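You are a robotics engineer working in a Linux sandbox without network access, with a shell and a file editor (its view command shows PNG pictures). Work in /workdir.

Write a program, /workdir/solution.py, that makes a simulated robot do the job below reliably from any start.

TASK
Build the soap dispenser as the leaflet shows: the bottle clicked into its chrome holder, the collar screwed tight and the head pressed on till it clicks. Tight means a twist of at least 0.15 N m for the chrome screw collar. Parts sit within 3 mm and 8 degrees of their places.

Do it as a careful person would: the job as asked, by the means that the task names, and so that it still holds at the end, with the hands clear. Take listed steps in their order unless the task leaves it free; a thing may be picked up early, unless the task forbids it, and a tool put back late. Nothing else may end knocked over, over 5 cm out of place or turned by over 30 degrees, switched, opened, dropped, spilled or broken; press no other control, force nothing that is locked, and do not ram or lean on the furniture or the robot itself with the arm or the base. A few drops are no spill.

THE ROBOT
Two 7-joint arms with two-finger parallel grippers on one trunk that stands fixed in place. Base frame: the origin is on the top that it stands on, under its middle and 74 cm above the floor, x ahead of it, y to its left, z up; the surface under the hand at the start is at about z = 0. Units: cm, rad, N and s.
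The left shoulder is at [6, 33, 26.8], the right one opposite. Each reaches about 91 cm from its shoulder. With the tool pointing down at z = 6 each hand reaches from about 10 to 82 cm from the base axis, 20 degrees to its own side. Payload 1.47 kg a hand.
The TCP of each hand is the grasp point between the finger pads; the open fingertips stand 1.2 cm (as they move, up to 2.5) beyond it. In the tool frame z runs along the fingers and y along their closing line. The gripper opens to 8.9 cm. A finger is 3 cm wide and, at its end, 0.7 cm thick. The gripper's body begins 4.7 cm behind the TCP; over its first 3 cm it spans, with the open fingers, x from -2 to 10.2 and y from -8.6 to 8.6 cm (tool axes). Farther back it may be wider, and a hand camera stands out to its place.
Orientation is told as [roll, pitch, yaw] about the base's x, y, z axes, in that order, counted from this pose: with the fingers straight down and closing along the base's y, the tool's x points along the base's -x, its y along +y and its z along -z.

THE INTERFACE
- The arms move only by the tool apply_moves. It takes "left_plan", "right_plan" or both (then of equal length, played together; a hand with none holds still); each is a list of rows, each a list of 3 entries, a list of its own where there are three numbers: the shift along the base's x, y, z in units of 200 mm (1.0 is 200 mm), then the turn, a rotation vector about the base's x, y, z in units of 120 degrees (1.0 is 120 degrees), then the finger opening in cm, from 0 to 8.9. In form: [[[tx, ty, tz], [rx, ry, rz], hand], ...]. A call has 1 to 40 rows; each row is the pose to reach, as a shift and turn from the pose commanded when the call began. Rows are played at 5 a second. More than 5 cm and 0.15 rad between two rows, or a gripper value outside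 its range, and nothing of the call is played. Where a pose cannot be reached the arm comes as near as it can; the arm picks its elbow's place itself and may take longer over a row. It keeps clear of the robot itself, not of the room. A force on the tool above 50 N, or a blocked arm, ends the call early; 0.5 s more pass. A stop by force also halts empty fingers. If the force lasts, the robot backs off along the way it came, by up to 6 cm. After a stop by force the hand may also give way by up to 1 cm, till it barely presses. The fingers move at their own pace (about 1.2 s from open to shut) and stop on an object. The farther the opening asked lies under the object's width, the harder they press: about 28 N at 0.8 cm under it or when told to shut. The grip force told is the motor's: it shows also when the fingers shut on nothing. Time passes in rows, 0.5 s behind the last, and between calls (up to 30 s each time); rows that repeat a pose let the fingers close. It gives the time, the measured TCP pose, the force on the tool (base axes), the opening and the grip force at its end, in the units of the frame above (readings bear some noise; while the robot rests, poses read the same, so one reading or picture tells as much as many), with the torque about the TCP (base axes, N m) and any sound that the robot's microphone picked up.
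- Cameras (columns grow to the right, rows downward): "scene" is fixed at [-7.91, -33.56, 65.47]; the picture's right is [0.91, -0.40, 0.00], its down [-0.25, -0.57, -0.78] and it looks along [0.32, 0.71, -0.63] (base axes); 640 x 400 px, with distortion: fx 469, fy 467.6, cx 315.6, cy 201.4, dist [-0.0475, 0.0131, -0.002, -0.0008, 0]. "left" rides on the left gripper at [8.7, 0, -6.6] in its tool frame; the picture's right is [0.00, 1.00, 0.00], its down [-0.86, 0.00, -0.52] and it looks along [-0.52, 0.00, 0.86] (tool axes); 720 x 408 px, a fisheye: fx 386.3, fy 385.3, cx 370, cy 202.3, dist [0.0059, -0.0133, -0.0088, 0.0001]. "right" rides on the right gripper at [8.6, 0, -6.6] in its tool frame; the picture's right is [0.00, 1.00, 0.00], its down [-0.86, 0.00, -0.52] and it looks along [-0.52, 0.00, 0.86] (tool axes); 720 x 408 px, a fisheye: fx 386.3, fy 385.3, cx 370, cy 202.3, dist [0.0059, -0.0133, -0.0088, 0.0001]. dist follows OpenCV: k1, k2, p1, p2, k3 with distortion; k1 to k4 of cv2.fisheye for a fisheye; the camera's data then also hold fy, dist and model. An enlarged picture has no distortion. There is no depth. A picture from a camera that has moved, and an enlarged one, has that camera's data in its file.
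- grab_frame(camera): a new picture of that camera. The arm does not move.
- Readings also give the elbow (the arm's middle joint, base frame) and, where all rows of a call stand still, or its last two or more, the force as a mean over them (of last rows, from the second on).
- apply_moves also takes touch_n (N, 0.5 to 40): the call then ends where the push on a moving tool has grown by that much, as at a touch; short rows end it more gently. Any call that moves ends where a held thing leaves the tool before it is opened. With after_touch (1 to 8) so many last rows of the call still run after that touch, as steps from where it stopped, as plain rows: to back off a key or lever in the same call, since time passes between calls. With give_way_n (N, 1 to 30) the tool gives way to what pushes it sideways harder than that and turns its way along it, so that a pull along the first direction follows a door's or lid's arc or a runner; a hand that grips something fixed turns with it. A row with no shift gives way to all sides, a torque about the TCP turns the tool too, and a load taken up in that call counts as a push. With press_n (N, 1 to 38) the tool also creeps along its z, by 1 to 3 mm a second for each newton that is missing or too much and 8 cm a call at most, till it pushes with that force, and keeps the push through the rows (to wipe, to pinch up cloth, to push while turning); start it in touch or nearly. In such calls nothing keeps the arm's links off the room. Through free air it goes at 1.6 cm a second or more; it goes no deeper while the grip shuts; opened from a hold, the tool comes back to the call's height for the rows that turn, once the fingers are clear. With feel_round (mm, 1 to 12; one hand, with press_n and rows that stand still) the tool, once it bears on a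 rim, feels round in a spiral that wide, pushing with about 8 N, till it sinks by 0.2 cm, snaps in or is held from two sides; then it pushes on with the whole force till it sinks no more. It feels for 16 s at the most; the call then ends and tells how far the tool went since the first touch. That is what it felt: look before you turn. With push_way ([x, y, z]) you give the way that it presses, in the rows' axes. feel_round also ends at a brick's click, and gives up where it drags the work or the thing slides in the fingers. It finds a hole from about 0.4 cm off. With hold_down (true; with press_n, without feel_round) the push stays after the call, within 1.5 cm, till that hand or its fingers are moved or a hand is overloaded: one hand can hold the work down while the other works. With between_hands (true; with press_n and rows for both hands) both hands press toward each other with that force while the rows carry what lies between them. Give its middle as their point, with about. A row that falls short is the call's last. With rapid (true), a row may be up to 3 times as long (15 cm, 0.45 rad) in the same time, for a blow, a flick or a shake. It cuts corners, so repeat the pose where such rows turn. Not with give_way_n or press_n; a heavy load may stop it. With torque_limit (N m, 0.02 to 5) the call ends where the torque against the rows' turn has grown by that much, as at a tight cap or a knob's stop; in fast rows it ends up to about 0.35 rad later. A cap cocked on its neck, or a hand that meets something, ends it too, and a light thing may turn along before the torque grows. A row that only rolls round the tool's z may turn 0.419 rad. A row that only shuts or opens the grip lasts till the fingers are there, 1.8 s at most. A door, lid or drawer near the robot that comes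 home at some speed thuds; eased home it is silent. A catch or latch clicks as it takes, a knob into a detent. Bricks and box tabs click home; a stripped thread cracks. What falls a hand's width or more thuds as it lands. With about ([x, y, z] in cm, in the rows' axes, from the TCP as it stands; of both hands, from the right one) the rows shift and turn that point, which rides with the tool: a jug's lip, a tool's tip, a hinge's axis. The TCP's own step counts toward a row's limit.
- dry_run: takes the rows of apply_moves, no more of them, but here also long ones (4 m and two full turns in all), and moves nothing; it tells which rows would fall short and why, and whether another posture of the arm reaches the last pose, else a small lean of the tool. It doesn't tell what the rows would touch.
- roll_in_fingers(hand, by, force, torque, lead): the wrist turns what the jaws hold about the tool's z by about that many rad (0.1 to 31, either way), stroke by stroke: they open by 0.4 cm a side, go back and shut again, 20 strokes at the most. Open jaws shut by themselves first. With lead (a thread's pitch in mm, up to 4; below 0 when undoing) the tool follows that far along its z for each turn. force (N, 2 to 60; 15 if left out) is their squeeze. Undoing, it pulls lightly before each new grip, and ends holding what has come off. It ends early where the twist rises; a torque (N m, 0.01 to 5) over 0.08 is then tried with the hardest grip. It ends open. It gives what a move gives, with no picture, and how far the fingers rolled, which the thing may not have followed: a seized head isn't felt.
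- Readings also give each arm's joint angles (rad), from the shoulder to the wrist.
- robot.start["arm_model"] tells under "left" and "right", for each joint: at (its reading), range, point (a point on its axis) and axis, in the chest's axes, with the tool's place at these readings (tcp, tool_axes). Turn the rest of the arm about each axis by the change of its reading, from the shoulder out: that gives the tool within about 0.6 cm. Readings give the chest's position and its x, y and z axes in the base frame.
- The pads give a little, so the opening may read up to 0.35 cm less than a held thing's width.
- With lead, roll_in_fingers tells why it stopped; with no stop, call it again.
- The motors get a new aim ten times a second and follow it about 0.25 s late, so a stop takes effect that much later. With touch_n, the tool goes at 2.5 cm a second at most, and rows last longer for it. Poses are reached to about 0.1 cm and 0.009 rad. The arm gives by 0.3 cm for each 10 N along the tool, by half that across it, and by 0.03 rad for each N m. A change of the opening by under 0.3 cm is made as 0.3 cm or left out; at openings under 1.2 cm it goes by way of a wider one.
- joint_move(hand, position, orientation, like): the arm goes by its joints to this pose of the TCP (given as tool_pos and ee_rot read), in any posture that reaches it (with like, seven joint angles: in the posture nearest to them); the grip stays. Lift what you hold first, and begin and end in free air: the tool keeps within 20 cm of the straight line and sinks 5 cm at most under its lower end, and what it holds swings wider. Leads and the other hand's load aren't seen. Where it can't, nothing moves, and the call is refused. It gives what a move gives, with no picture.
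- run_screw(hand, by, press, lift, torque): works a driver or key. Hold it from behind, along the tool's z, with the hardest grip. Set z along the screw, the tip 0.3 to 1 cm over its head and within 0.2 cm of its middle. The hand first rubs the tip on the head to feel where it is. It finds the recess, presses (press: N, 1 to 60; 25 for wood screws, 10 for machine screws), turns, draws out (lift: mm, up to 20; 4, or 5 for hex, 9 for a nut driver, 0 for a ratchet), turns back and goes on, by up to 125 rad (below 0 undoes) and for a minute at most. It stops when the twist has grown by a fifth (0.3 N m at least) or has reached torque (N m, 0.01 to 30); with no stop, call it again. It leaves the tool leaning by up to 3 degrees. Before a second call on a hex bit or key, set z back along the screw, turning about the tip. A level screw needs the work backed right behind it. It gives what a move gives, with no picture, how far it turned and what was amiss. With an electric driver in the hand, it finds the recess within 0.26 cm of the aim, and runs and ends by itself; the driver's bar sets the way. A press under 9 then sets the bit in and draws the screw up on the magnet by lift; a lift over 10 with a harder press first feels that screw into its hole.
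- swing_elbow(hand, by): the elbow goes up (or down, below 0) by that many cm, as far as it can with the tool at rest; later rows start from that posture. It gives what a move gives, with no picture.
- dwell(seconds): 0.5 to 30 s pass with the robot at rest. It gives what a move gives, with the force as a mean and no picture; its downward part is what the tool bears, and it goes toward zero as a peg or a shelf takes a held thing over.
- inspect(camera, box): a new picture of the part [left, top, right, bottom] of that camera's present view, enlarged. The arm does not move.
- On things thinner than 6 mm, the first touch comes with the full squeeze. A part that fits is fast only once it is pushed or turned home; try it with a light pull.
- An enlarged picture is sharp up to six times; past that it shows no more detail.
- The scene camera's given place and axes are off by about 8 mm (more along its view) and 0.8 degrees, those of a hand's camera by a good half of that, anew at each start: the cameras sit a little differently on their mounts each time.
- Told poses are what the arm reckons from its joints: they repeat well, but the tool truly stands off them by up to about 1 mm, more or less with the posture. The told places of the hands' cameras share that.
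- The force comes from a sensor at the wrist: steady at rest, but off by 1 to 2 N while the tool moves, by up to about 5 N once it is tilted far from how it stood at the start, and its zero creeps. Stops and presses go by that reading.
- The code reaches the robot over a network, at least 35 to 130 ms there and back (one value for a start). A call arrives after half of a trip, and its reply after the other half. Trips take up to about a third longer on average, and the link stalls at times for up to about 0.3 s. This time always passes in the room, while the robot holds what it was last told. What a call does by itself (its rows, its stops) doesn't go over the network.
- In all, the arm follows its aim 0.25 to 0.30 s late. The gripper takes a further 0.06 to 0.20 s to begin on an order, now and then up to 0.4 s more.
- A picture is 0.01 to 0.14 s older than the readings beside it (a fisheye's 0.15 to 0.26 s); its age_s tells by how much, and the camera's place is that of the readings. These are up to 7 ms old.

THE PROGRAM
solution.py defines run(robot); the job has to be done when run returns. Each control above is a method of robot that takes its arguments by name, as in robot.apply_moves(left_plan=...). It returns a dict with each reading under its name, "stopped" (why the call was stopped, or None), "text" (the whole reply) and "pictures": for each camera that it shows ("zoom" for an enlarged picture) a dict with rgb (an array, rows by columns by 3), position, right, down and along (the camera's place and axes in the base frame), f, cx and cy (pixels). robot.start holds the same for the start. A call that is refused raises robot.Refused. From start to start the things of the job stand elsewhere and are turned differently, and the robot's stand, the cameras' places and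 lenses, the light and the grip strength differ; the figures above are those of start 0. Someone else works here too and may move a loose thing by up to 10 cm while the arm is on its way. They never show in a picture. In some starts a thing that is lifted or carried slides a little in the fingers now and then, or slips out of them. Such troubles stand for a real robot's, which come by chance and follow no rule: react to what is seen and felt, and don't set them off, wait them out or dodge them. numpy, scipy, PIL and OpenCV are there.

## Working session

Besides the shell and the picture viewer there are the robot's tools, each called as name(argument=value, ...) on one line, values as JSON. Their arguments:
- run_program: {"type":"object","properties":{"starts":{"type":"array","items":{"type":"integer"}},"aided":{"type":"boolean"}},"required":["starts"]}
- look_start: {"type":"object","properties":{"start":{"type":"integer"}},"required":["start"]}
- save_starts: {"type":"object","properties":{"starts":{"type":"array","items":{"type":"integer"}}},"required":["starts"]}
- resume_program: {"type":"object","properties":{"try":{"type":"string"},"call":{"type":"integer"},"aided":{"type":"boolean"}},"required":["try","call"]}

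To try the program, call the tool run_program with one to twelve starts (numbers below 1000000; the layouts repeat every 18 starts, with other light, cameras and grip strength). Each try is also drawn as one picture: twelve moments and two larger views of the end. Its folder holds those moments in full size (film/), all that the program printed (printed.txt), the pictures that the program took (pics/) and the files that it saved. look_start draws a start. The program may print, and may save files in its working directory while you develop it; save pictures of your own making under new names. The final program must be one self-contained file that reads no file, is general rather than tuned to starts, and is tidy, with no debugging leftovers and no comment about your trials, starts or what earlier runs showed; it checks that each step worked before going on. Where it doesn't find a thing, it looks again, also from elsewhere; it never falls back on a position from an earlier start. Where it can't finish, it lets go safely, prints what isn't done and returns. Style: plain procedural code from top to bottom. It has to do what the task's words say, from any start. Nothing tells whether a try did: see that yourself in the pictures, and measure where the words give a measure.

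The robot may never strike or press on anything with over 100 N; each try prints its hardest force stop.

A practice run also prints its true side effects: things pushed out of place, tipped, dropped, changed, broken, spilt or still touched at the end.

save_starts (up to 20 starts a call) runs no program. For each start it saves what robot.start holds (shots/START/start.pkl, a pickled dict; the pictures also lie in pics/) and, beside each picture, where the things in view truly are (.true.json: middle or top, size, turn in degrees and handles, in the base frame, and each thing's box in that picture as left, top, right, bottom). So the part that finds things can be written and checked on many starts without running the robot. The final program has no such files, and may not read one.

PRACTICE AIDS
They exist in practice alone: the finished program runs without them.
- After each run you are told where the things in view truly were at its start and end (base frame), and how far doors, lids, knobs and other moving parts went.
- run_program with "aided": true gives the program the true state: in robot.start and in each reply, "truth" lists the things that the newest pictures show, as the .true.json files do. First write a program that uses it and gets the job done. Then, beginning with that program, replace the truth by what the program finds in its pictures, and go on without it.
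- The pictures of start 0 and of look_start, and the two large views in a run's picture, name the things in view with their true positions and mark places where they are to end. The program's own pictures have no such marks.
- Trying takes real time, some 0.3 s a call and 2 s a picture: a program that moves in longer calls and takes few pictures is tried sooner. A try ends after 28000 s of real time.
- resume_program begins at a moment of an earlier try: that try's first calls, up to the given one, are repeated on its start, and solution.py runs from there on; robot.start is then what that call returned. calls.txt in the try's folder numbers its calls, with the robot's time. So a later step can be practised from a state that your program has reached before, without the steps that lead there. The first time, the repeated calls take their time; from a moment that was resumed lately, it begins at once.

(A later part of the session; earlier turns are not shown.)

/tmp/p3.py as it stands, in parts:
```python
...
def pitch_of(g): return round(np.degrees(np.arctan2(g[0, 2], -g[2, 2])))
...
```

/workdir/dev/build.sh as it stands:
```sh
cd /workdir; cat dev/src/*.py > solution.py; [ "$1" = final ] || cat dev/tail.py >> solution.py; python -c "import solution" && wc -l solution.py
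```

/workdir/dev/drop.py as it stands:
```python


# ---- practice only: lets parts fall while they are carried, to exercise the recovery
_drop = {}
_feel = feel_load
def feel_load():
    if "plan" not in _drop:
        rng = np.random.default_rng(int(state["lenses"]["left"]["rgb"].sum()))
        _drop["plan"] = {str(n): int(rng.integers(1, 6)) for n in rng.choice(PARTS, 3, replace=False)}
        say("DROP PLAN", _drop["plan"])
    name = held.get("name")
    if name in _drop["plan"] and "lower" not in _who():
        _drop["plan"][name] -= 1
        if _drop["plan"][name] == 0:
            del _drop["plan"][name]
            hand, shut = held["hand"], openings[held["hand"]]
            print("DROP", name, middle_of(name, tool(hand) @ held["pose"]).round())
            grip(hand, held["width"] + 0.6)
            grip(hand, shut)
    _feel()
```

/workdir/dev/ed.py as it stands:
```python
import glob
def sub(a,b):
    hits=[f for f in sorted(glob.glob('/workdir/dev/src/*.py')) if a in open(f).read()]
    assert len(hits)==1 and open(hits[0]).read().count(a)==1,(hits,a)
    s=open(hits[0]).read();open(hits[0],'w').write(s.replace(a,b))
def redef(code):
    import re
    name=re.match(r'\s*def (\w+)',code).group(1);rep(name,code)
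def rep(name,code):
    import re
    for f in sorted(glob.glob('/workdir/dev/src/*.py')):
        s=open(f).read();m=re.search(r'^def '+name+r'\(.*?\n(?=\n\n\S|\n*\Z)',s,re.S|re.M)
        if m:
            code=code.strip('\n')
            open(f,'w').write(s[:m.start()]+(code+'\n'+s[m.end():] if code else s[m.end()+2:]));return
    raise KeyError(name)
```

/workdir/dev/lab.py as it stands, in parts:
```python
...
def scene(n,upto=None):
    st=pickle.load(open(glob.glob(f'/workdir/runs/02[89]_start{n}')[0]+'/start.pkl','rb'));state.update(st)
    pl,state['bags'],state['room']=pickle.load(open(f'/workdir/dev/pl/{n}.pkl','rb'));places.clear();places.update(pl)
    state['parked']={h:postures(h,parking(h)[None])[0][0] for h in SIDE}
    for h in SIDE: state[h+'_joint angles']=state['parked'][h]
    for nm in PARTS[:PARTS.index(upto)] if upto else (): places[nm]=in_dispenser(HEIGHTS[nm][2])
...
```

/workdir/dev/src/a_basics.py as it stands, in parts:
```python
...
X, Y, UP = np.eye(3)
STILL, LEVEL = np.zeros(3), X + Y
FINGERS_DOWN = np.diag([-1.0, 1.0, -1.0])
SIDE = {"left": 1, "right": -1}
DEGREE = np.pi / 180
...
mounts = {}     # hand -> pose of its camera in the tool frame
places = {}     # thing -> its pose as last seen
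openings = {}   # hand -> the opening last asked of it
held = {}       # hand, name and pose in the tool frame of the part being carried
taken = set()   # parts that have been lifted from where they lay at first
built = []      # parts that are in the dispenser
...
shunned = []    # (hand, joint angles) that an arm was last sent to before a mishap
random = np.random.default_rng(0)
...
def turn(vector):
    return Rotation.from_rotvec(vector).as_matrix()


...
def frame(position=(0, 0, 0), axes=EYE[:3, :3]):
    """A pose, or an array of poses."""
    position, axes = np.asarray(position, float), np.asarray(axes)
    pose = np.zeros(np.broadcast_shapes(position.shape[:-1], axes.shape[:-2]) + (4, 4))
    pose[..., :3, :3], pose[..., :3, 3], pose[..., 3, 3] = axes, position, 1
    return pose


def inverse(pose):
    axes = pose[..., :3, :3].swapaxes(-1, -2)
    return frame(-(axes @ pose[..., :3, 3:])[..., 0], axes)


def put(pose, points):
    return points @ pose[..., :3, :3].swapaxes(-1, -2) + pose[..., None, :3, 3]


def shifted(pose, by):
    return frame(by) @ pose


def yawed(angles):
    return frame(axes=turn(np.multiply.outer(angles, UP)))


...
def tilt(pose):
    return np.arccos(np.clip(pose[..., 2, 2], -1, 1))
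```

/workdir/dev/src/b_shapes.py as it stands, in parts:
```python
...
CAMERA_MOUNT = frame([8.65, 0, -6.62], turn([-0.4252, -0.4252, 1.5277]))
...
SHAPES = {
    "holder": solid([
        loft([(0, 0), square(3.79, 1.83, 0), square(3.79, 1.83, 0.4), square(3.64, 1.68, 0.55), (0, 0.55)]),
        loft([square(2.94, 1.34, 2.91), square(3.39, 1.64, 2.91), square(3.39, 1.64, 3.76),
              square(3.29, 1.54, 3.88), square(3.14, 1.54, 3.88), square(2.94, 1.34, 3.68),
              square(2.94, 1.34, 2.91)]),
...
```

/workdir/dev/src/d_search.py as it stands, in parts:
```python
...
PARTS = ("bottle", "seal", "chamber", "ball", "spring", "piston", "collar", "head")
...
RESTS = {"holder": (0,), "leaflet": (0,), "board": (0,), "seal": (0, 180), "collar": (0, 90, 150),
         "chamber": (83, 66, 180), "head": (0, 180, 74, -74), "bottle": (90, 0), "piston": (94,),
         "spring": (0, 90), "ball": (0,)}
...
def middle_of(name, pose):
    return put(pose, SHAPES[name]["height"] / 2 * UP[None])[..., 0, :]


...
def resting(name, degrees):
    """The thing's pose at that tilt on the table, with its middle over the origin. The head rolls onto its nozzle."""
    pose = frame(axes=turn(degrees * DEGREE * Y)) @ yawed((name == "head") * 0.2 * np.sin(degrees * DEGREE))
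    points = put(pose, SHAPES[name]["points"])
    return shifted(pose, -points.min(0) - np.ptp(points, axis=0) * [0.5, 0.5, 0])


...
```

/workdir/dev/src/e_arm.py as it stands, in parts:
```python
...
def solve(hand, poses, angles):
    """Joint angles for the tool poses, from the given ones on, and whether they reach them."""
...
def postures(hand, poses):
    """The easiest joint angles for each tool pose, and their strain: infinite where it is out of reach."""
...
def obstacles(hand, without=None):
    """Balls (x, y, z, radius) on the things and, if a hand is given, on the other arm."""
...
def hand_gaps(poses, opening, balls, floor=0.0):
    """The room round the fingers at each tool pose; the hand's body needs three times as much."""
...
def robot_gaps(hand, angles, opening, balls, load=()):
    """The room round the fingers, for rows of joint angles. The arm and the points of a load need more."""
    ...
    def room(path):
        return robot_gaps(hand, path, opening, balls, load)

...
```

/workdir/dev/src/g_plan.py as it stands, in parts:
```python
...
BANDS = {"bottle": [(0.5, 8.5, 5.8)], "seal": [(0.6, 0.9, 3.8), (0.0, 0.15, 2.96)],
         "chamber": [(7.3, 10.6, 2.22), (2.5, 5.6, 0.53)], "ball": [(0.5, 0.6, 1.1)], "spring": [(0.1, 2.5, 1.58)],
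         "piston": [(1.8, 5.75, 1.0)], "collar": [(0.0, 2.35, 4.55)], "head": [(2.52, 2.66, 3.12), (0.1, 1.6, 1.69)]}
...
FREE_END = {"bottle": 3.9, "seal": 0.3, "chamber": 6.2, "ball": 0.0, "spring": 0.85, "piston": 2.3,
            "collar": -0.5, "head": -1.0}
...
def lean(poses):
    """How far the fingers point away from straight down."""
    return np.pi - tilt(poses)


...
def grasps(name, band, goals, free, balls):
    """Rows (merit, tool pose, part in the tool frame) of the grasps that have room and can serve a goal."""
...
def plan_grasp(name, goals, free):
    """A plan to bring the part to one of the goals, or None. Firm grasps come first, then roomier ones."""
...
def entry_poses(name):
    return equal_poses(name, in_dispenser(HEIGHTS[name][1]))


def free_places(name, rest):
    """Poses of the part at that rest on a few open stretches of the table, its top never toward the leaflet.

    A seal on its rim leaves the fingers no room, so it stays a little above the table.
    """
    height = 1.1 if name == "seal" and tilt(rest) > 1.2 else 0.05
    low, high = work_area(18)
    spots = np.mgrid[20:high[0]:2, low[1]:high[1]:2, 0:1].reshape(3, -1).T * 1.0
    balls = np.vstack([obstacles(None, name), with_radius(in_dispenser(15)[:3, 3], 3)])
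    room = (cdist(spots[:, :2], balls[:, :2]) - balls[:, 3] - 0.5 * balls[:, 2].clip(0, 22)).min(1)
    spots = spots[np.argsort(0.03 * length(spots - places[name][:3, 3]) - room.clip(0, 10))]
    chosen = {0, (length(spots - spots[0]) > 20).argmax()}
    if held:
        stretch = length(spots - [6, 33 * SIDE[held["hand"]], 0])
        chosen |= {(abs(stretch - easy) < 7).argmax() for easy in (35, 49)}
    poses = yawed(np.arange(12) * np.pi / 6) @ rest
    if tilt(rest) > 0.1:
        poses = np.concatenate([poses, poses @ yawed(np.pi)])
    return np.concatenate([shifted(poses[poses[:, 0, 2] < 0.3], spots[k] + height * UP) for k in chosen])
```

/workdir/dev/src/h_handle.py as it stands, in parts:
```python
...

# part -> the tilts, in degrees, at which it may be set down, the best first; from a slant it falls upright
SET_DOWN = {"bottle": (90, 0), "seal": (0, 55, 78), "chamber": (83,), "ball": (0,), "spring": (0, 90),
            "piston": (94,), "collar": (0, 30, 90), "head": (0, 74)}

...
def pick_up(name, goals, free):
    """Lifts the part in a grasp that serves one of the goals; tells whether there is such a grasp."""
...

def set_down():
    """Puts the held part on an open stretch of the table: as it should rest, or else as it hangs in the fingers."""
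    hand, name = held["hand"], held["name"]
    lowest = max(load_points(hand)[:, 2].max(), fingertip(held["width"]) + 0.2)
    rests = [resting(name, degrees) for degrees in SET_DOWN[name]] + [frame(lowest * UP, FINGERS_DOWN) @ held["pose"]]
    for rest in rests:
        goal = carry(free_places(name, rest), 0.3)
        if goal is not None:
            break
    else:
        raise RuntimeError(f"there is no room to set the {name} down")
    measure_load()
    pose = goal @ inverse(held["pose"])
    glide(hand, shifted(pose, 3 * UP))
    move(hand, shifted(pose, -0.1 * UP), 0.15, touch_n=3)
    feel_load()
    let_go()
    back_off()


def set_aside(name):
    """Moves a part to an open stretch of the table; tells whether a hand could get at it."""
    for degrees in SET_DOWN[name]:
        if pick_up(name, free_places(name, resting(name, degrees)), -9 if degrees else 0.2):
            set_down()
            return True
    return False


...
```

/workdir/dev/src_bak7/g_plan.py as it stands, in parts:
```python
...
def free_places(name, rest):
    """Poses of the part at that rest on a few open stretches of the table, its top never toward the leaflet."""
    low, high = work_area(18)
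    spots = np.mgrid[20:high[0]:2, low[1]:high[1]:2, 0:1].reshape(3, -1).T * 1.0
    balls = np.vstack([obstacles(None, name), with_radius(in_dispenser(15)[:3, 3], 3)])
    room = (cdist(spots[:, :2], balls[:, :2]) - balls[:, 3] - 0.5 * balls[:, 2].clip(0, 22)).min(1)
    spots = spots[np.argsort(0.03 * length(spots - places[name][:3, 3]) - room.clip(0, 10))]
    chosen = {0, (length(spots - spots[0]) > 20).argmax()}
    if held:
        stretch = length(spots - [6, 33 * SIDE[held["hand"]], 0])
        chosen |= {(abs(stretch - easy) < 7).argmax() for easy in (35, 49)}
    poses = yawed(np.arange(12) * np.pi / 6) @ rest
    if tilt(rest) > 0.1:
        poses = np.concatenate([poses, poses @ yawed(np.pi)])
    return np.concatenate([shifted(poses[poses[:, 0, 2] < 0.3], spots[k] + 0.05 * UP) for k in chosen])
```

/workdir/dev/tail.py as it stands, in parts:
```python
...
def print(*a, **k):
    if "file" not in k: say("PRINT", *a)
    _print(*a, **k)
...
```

View /workdir/pics/m.png

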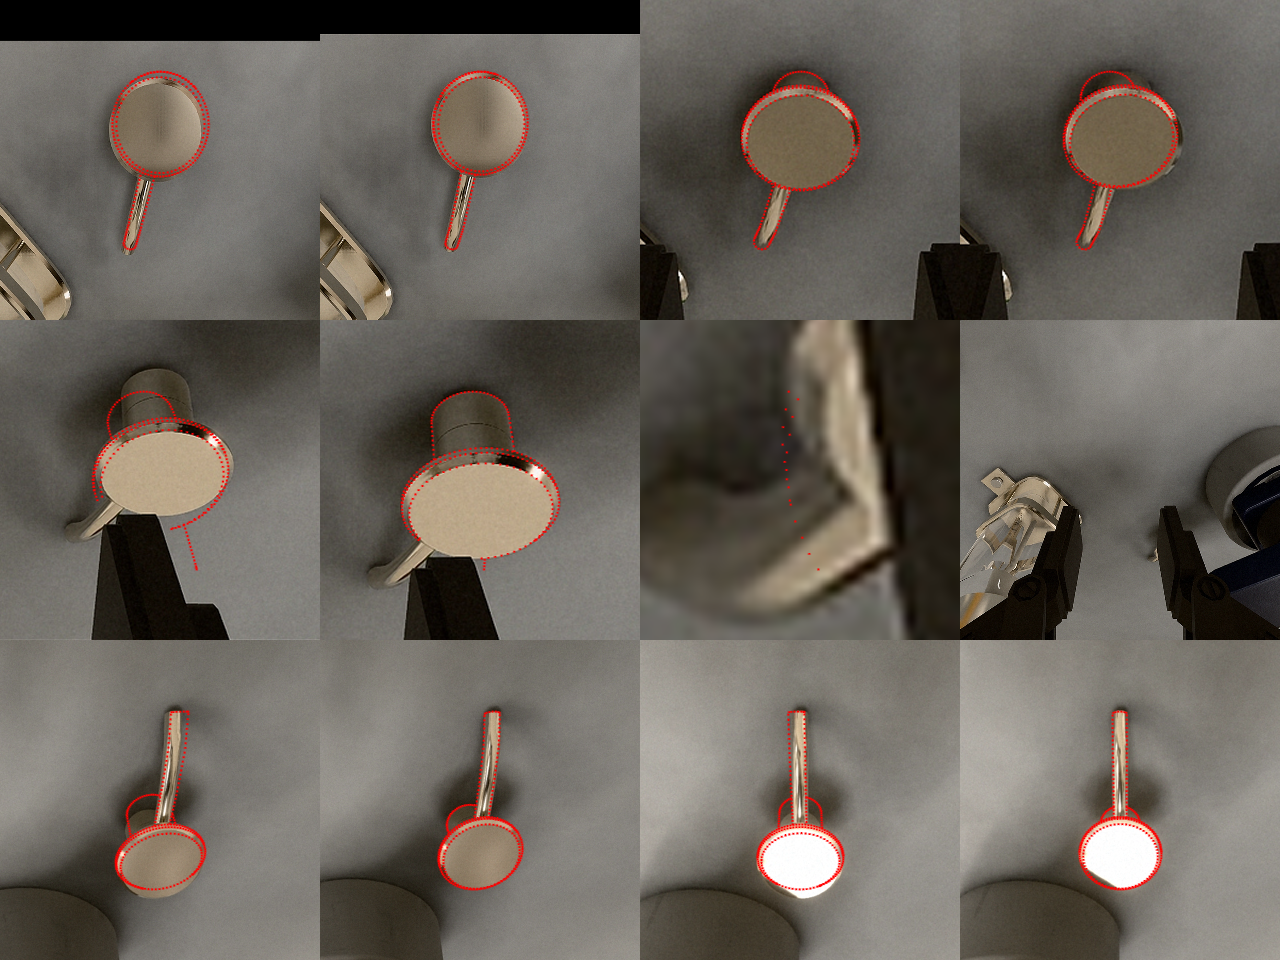

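```bash
cd /workdir && python - <<'E'
exec(open('/workdir/dev/ed.py').read())
sub('''    """Poses of the part at that rest on a few open stretches of the table, its top never toward the leaflet.

    A seal on its rim leaves the fingers no room, so it stays a little above the table.
    """
    height = 1.1 if name == "seal" and tilt(rest) > 1.2 else 0.05
''','''    """Poses of the part at that rest on a few open stretches of the table, its top never toward the leaflet."""
''')
sub("spots[k] + height * UP) for k in chosen])","spots[k] + 0.05 * UP) for k in chosen])")
sub('''"head": (0, 180, 74, -74), "bottle"''','''"head": (0, 14, 180, 74, -74), "bottle"''')
sub('''    pose = frame(axes=turn(degrees * DEGREE * Y)) @ yawed((name == "head") * 0.2 * np.sin(degrees * DEGREE))
''','''    spin = {14: 90, 74: 11, -74: -11}.get(degrees, 0) if name == "head" else 0
    pose = frame(axes=turn(degrees * DEGREE * Y)) @ yawed(spin * DEGREE)
''')
sub('''def set_down():
''','''def releases(name):
    """The poses in which a part may be let go, the best first: on the table, or just above if the fingers need room."""
    rests = [resting(name, degrees) for degrees in SET_DOWN[name]]
    return rests + [shifted(rest, 1.2 * UP) for rest in rests if tilt(rest) > 1.2]


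def set_down():
''')
sub('''    rests = [resting(name, degrees) for degrees in SET_DOWN[name]] + [frame(lowest * UP, FINGERS_DOWN) @ held["pose"]]
    for rest in rests:
''','''    for rest in releases(name) + [frame(lowest * UP, FINGERS_DOWN) @ held["pose"]]:
''')
sub('''    for degrees in SET_DOWN[name]:
        if pick_up(name, free_places(name, resting(name, degrees)), -9 if degrees else 0.2):''',
'''    for rest in releases(name):
        if pick_up(name, free_places(name, rest), -9 if tilt(rest) > 0.1 else 0.2):''')
E
cat > /tmp/s4.py <<'E'
exec(open('/tmp/p3.py').read())
n=int(sys.argv[1]);rng=np.random.default_rng(n)
cases=[('head',14),('head',180),('head',74),('head',-74),('seal',180),('collar',90),('collar',150),('chamber',66),('chamber',180),('piston',94),('spring',90)]
if len(sys.argv)>2: cases=eval(sys.argv[2])
for name,deg in cases:
  for rep in range(2):
    scene(n,name);built[:]=PARTS[:PARTS.index(name)];shunned.clear()
    for h in SIDE: mounts[h]=CAMERA_MOUNT;openings[h]=8.9
    taken.add(name)
    spot=middle_of(name,free_places(name,resting(name,deg))[-rep])*LEVEL
    places[name]=shifted(yawed(rng.uniform(0,6.28))@resting(name,deg),spot)
    t=time.time();d=lambda p:(p['hand'][0],p['width'],pitch_of(p['grasp']),round(float(p['merit']),2))
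    p=plan_grasp(name,entry_poses(name),FREE_END[name]);out=('direct',d(p)) if p else 'NONE'
    for rest in releases(name) if not p else ():
        p=plan_grasp(name,free_places(name,rest),-9 if tilt(rest)>.1 else .2)
        if p: out=('aside',round(np.degrees(tilt(rest))),round(float(put(rest,SHAPES[name]['points'])[:,2].min()),1),d(p));break
    print(n,name,deg,spot[:2].round(),out,round(time.time()-t),flush=True)
E
(timeout 560 python /tmp/s4.py 12 > /tmp/o1.txt 2>&1 & timeout 560 python /tmp/s4.py 8 > /tmp/o2.txt 2>&1; wait; cat /tmp/o1.txt /tmp/o2.txt)
```

```text
12 head 14 [24. 11.] ('direct', ('r', 3.12, 10, 2.23)) 10
12 head 14 [ 33. -30.] ('direct', ('r', 3.12, 0, 2.21)) 11
12 head 180 [26. 13.] NONE 30
12 head 180 [ 35. -30.] ('aside', 74, 1.2, ('r', 1.69, -110, 0.15)) 28
12 head 74 [24. 11.] ('direct', ('r', 3.12, 50, 0.95)) 3
12 head 74 [ 36. -31.] ('direct', ('l', 3.12, 40, 1.04)) 2
12 head -74 [26. 13.] ('direct', ('r', 3.12, 40, 1.09)) 2
12 head -74 [ 35. -30.] ('direct', ('r', 3.12, -40, 0.68)) 4
12 seal 180 [38. 21.] ('aside', 78, 1.2, ('l', 2.96, -120, 0.38)) 21
12 seal 180 [ 36. -39.] ('aside', 78, 1.2, ('l', 2.96, -120, 0.37)) 16
12 collar 90 [28. 13.] ('direct', ('l', 4.55, 60, 1.61)) 1
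12 collar 90 [ 34. -29.] ('direct', ('l', 4.55, 60, 1.53)) 2
12 collar 150 [28. 13.] ('direct', ('l', 4.55, -90, 0.26)) 2
12 collar 150 [ 34. -29.] ('direct', ('r', 4.55, -90, 0.28)) 1
12 chamber 66 [ 34. -25.] ('direct', ('r', 2.22, 70, 1.54)) 1
12 chamber 66 [38. 21.] ('direct', ('r', 2.22, 60, 1.53)) 1
12 chamber 180 [ 34. -25.] ('aside', 83, 0.0, ('l', 2.22, -110, 0.32)) 11
12 chamber 180 [38. 21.] ('aside', 83, 1.2, ('l', 2.22, -120, 1.1)) 51
12 piston 94 [ 34. -31.] ('direct', ('r', 1.0, 90, 0.38)) 1
12 piston 94 [38. 21.] ('direct', ('l', 1.0, 90, 0.44)) 1
12 spring 90 [ 34. -25.] ('direct', ('l', 1.58, 90, 0.46)) 1
12 spring 90 [38. 21.] ('direct', ('l', 1.58, 90, 0.5)) 1
8 head 14 [44. -9.] ('direct', ('l', 3.12, 0, 2.22)) 8
8 head 14 [25. -6.] ('direct', ('r', 3.12, 10, 2.23)) 8
8 head 180 [46. -7.] NONE 28
8 head 180 [27. -6.] NONE 33
8 head 74 [44. -9.] ('direct', ('l', 3.12, 50, 1.05)) 3
8 head 74 [28. -7.] ('direct', ('l', 3.12, 40, 1.03)) 3
8 head -74 [46. -7.] ('direct', ('r', 3.12, 40, 1.16)) 2
8 head -74 [27. -6.] ('direct', ('r', 3.12, 40, 1.16)) 2
8 seal 180 [42. 49.] ('aside', 78, 1.2, ('l', 2.96, -120, 0.42)) 18
8 seal 180 [22. 55.] ('aside', 78, 1.2, ('l', 2.96, -120, 0.38)) 18
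8 collar 90 [44. 37.] ('direct', ('l', 4.55, 60, 1.62)) 1
8 collar 90 [28. 51.] ('direct', ('l', 4.55, 60, 1.62)) 1
8 collar 150 [44. 37.] ('direct', ('l', 4.55, -90, 0.32)) 1
8 collar 150 [28. 51.] ('aside', 90, 0.0, ('l', 4.55, 120, 1.99)) 19
8 chamber 66 [26. -3.] ('direct', ('l', 2.22, 60, 1.56)) 1
8 chamber 66 [32. 43.] ('direct', ('l', 2.22, 70, 1.55)) 1
8 chamber 180 [26. -3.] ('aside', 83, 1.2, ('l', 2.22, -120, 1.12)) 62
8 chamber 180 [32. 43.] ('aside', 83, 0.0, ('r', 2.22, -110, 0.27)) 9
8 piston 94 [26. -3.] ('direct', ('l', 1.0, 90, 0.41)) 1
8 piston 94 [36. 43.] ('direct', ('l', 1.0, 90, 0.36)) 1
8 spring 90 [26. -3.] ('direct', ('l', 1.58, 90, 0.47)) 1
8 spring 90 [32. 43.] ('direct', ('l', 1.58, 90, 0.44)) 1
```

```bash
cd /workdir; cat > /tmp/s5.py <<'E'
exec(open('/tmp/p3.py').read())
n=8;name='head'
scene(n,name);built[:]=PARTS[:7]
for h in SIDE: mounts[h]=CAMERA_MOUNT;openings[h]=8.9
taken.add(name)
places[name]=shifted(yawed(float(sys.argv[1]))@resting(name,180),np.array([30,-6,0]))
band=BANDS[name][1]
goals=free_places(name,releases(name)[-1])
rows=grasps(name,band,goals,-9,obstacles(None,name))
print(len(rows))
for m,pose,grasp in rows[:40]:
    poses=goals@inverse(grasp)
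    ok=lean(poses)<1.6
    out=[]
    for hand in SIDE:
        a,s=postures(hand,pose[None])
        above,strain=postures(hand,shifted(poses[ok],4*UP))
        below,reached=solve(hand,poses[ok],above)
        g=robot_gaps(hand,below,2.69,obstacles(hand,name))
        out.append((hand[0],round(float(s[0]),2),round(float(robot_gaps(hand,a,2.69,obstacles(hand,name))[0]),2),int((np.isfinite(strain)&reached).sum()),float(np.where(np.isfinite(strain)&reached,g,-9).max().round(2))))
    print(round(m,2),pitch_of(grasp),'noz',-grasp[:3,1].round(1),pose[:3,2].round(1),ok.sum(),np.degrees(lean(poses[ok])).min().round(),hand_gaps(poses[ok],2.69,np.zeros((0,4))).max().round(2),out)
E
python /tmp/s5.py 0.5 > /tmp/o1.txt 2>&1 & python /tmp/s5.py 2.4 > /tmp/o2.txt 2>&1; wait; cat /tmp/o1.txt /tmp/o2.txt
```

```text
20
0.72 -120 noz [-0.4  0.7 -0.6] [ 0.2  0.8 -0.5] 14 56.0 -0.61 [('l', 0.34, 0.8, 14, -0.61), ('r', inf, 0.77, 9, -0.61)]
0.71 -130 noz [-0.5  0.7 -0.5] [ 0.2  0.7 -0.6] 14 64.0 -1.26 [('l', 0.31, 0.94, 13, -1.26), ('r', 0.72, 0.94, 9, -1.26)]
0.67 -130 noz [-0.3  0.9 -0.4] [ 0.4  0.7 -0.6] 14 59.0 -1.14 [('l', 0.23, 0.94, 14, -1.14), ('r', 2.97, 0.31, 9, -1.14)]
0.67 -130 noz [ 0.5 -0.7  0.5] [-0.2 -0.7 -0.6] 14 64.0 -1.24 [('l', 0.24, 0.46, 13, -1.24), ('r', 0.5, 0.46, 9, -1.24)]
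0.66 -120 noz [-0.2  0.9 -0.4] [ 0.5  0.7 -0.5] 14 50.0 -0.42 [('l', 0.28, 0.77, 14, -0.42), ('r', inf, 0.77, 9, -0.42)]
0.51 -130 noz [-0.2  1.  -0.2] [ 0.6  0.5 -0.6] 14 56.0 -1.06 [('l', 0.22, 1.13, 14, -1.06), ('r', 3.02, 0.38, 9, -1.06)]
0.39 -130 noz [ 0.3 -0.9  0.4] [-0.4 -0.7 -0.6] 14 59.0 -1.16 [('l', 0.19, 0.27, 14, -1.16), ('r', inf, 0.42, 9, -1.16)]
0.35 -110 noz [-0.2  0.7 -0.7] [ 0.3  0.9 -0.3] 14 49.0 -0.53 [('l', 0.36, 0.19, 14, -0.53), ('r', 3.77, -0.71, 10, -0.53)]
0.35 -130 noz [-0.2 -1.  -0.2] [-0.7 -0.2 -0.6] 14 61.0 -1.27 [('l', 0.15, 0.41, 14, -1.27), ('r', 0.37, 0.41, 8, -1.27)]
0.35 -120 noz [-0.1  1.  -0.2] [ 0.6  0.6 -0.5] 14 46.0 -0.31 [('l', 0.25, 0.83, 14, -0.31), ('r', inf, -1.05, 9, -0.31)]
0.3 -130 noz [0.2 1.  0.2] [ 0.7  0.2 -0.6] 14 61.0 -1.23 [('l', 0.25, 0.9, 14, -1.23), ('r', 0.49, 0.9, 8, -1.23)]
0.23 -120 noz [0.1 1.  0.2] [ 0.8  0.2 -0.5] 14 52.0 -0.64 [('l', 0.31, 0.3, 14, -0.64), ('r', 0.71, 0.47, 8, -0.64)]
0.09 -110 noz [-0.2  0.9 -0.5] [ 0.5  0.8 -0.3] 14 41.0 -1.59 [('l', 0.32, 0.14, 14, -1.59), ('r', inf, 0.09, 10, -1.59)]
0.09 -110 noz [0.1 1.  0.2] [ 0.9  0.2 -0.3] 14 44.0 -0.24 [('l', 0.43, -0.59, 13, -0.24), ('r', 2.16, 0.28, 8, -0.24)]
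0.07 130 noz [-0.5  0.7  0.5] [-0.2 -0.7 -0.6] 14 64.0 -1.03 [('l', 0.17, 0.12, 13, -1.03), ('r', 0.1, 0.12, 7, -1.03)]
0.05 -120 noz [-0.1 -1.  -0.2] [-0.8 -0.2 -0.5] 14 52.0 -1.8 [('l', 0.19, 0.25, 14, -1.8), ('r', 0.4, 0.25, 8, -1.8)]
0.02 130 noz [ 0.2  1.  -0.2] [-0.7 -0.2 -0.6] 14 61.0 -0.92 [('l', 0.08, 0.12, 9, -0.92), ('r', 0.06, 0.12, 7, -0.92)]
0.02 -130 noz [ 0.2 -1.   0.2] [-0.6 -0.5 -0.6] 14 56.0 -1.04 [('l', 0.16, 0.18, 14, -1.04), ('r', inf, 0.18, 9, -1.04)]
-0.04 -110 noz [-0.1  1.  -0.2] [ 0.7  0.6 -0.3] 14 36.0 -1.46 [('l', 0.32, 0.25, 14, -1.46), ('r', inf, -2.15, 9, -1.46)]
-0.12 -110 noz [-0.1 -1.  -0.2] [-0.9 -0.2 -0.3] 14 44.0 -0.81 [('l', 0.21, 0.03, 13, -0.81), ('r', 0.42, 0.03, 8, -0.81)]
19
0.72 -120 noz [-0.4  0.7 -0.6] [-0.9 -0.  -0.5] 14 56.0 -0.61 [('l', 0.19, 0.8, 13, -0.61), ('r', 0.37, 0.8, 9, -0.61)]
0.71 -130 noz [-0.5  0.7 -0.5] [-0.8 -0.  -0.6] 14 64.0 -1.26 [('l', 0.17, 0.94, 11, -1.26), ('r', 0.33, 0.94, 9, -1.26)]
0.7 -130 noz [ 0.5 -0.7  0.5] [ 0.8  0.  -0.6] 14 64.0 -1.23 [('l', 0.27, 0.71, 11, -1.23), ('r', 0.47, 0.71, 9, -1.23)]
0.67 -130 noz [-0.3  0.9 -0.4] [-0.7  0.2 -0.6] 14 59.0 -1.14 [('l', 0.24, 0.94, 12, -1.14), ('r', 0.26, 0.94, 9, -1.14)]
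0.66 -120 noz [-0.2  0.9 -0.4] [-0.8  0.2 -0.5] 14 50.0 -0.42 [('l', 0.26, 0.87, 14, -0.42), ('r', 0.31, 0.87, 9, -0.42)]
0.58 -130 noz [ 0.3 -0.9  0.4] [ 0.7 -0.2 -0.6] 14 59.0 -1.16 [('l', 0.3, 0.87, 12, -1.16), ('r', 0.33, 0.87, 9, -1.16)]
0.51 -130 noz [-0.2  1.  -0.2] [-0.7  0.4 -0.6] 14 56.0 -1.06 [('l', 0.37, 1.13, 14, -1.06), ('r', 0.21, 1.13, 9, -1.06)]
0.42 -130 noz [-0.2 -1.  -0.2] [ 0.4 -0.6 -0.6] 14 61.0 -1.27 [('l', 2.19, 0.32, 13, -1.27), ('r', 0.28, 1.13, 8, -1.27)]
0.39 -130 noz [ 0.2 -1.   0.2] [ 0.7 -0.4 -0.6] 14 56.0 -1.02 [('l', 0.41, 0.74, 14, -1.02), ('r', 0.28, 0.74, 9, -1.02)]
0.37 -110 noz [-0.2  0.9 -0.5] [-0.9  0.2 -0.3] 14 41.0 -0.3 [('l', 0.26, 0.33, 14, -0.3), ('r', 0.35, 0.33, 10, -0.3)]
0.35 -110 noz [-0.2  0.7 -0.7] [-0.9 -0.  -0.3] 14 49.0 -0.53 [('l', 0.22, 0.19, 14, -0.53), ('r', 0.4, 0.19, 10, -0.53)]
0.3 -130 noz [0.2 1.  0.2] [-0.4  0.6 -0.6] 14 61.0 -1.23 [('l', inf, 0.87, 13, -1.23), ('r', 0.2, 0.92, 8, -1.23)]
0.3 -120 noz [-0.1  1.  -0.2] [-0.8  0.4 -0.5] 14 46.0 -0.34 [('l', 0.38, 0.52, 14, -0.34), ('r', 0.28, 0.52, 9, -0.34)]
0.27 -120 noz [-0.1 -1.  -0.2] [ 0.5 -0.7 -0.5] 14 52.0 -0.82 [('l', 2.99, -1.12, 14, -0.82), ('r', 0.36, 0.98, 8, -0.82)]
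0.09 130 noz [-0.3  0.9  0.4] [ 0.7 -0.2 -0.6] 14 59.0 -0.79 [('l', 0.23, 0.12, 8, -0.79), ('r', 0.17, 0.12, 5, -0.79)]
0.07 130 noz [-0.5  0.7  0.5] [ 0.8  0.  -0.6] 14 64.0 -1.03 [('l', 0.2, 0.12, 11, -1.03), ('r', 0.27, 0.12, 7, -1.03)]
0.05 -110 noz [-0.1 -1.  -0.2] [ 0.5 -0.8 -0.3] 14 44.0 -0.67 [('l', 3.87, -2.25, 14, -0.67), ('r', 0.42, 0.45, 8, -0.67)]
0.02 130 noz [ 0.2  1.  -0.2] [ 0.4 -0.6 -0.6] 14 61.0 -0.92 [('l', inf, 0.11, 7, -0.92), ('r', 0.11, 0.12, 8, -0.92)]
-0.23 -110 noz [-0.1  1.  -0.2] [-0.8  0.4 -0.3] 14 36.0 -1.78 [('l', 0.39, 0.04, 14, -1.78), ('r', 0.35, 0.04, 9, -1.78)]
```

```bash
cd /workdir; python - <<'E'
exec(open('/workdir/dev/ed.py').read())
sub('''"collar": (0, 30, 90), "head": (0, 74)}''','''"collar": (0, 30, 90), "head": (0, 74, 100)}''')
sub("the best first; from a slant it falls upright","the best first; from a slant it tips to rest")
E
C="[('head',180)]*3"; (timeout 400 python /tmp/s4.py 12 "$C" > /tmp/o1.txt 2>&1 & timeout 400 python /tmp/s4.py 8 "$C" > /tmp/o2.txt 2>&1; wait; cat /tmp/o1.txt /tmp/o2.txt); grep -h "TRUE" runs/048*/log.txt | grep -E "find_near|comb" | sed -E 's/.*(seal|bottle|chamber|ball|spring|piston|collar|head) at.*TRUE \[[^]]*\] tilt ([0-9]+).*/\1 \2/' | sort | uniq -c | awk '{printf "%s:%s x%s; ", $2,$3,$1}'
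```

```text
12 head 180 [26. 13.] ('aside', 100, 0.0, ('l', 1.69, -110, 0.03)) 24
12 head 180 [ 35. -30.] ('aside', 100, 1.2, ('r', 1.69, -130, 0.76)) 44
12 head 180 [26. 13.] ('aside', 100, 1.2, ('l', 1.69, -130, 0.79)) 54
12 head 180 [ 35. -30.] ('aside', 100, 0.0, ('r', 1.69, -110, 0.28)) 27
12 head 180 [26. 13.] ('aside', 100, 0.0, ('r', 1.69, -110, 0.21)) 23
12 head 180 [ 35. -30.] ('aside', 100, 0.0, ('r', 1.69, -110, 0.26)) 29
8 head 180 [46. -7.] ('aside', 100, 0.0, ('r', 1.69, -110, 0.23)) 24
8 head 180 [27. -6.] ('aside', 100, 0.0, ('r', 1.69, -110, 0.09)) 26
8 head 180 [46. -7.] ('aside', 100, 0.0, ('r', 1.69, -110, 0.24)) 24
8 head 180 [27. -6.] ('aside', 100, 0.0, ('r', 1.69, -110, 0.07)) 28
8 head 180 [46. -7.] ('aside', 100, 1.2, ('r', 1.69, -130, 0.77)) 44
8 head 180 [27. -6.] ('aside', 100, 0.0, ('r', 1.69, -110, 0.09)) 27
ball:0 x5; ball:150 x38; bottle:90 x33; chamber:83 x9; collar:0 x4; head:0 x5; head:18 x2; head:74 x9; piston:0 x4; piston:17 x2; seal:0 x24; seal:180 x24; spring:0 x9; spring:90 x7; 
```

```bash
cd /workdir && cp -r dev/src dev/src_bak9 && sed -i 's/for n in rng.choice(PARTS, 3, replace=False)}/for n in ("head", rng.choice(["seal", "chamber", "piston", "collar"]))}/; s/int(rng.integers(1, 6))/int(rng.integers(1, 4))/' dev/drop.py && bash dev/build.sh && cat dev/drop.py >> solution.py
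```

```text
2219 solution.py
```

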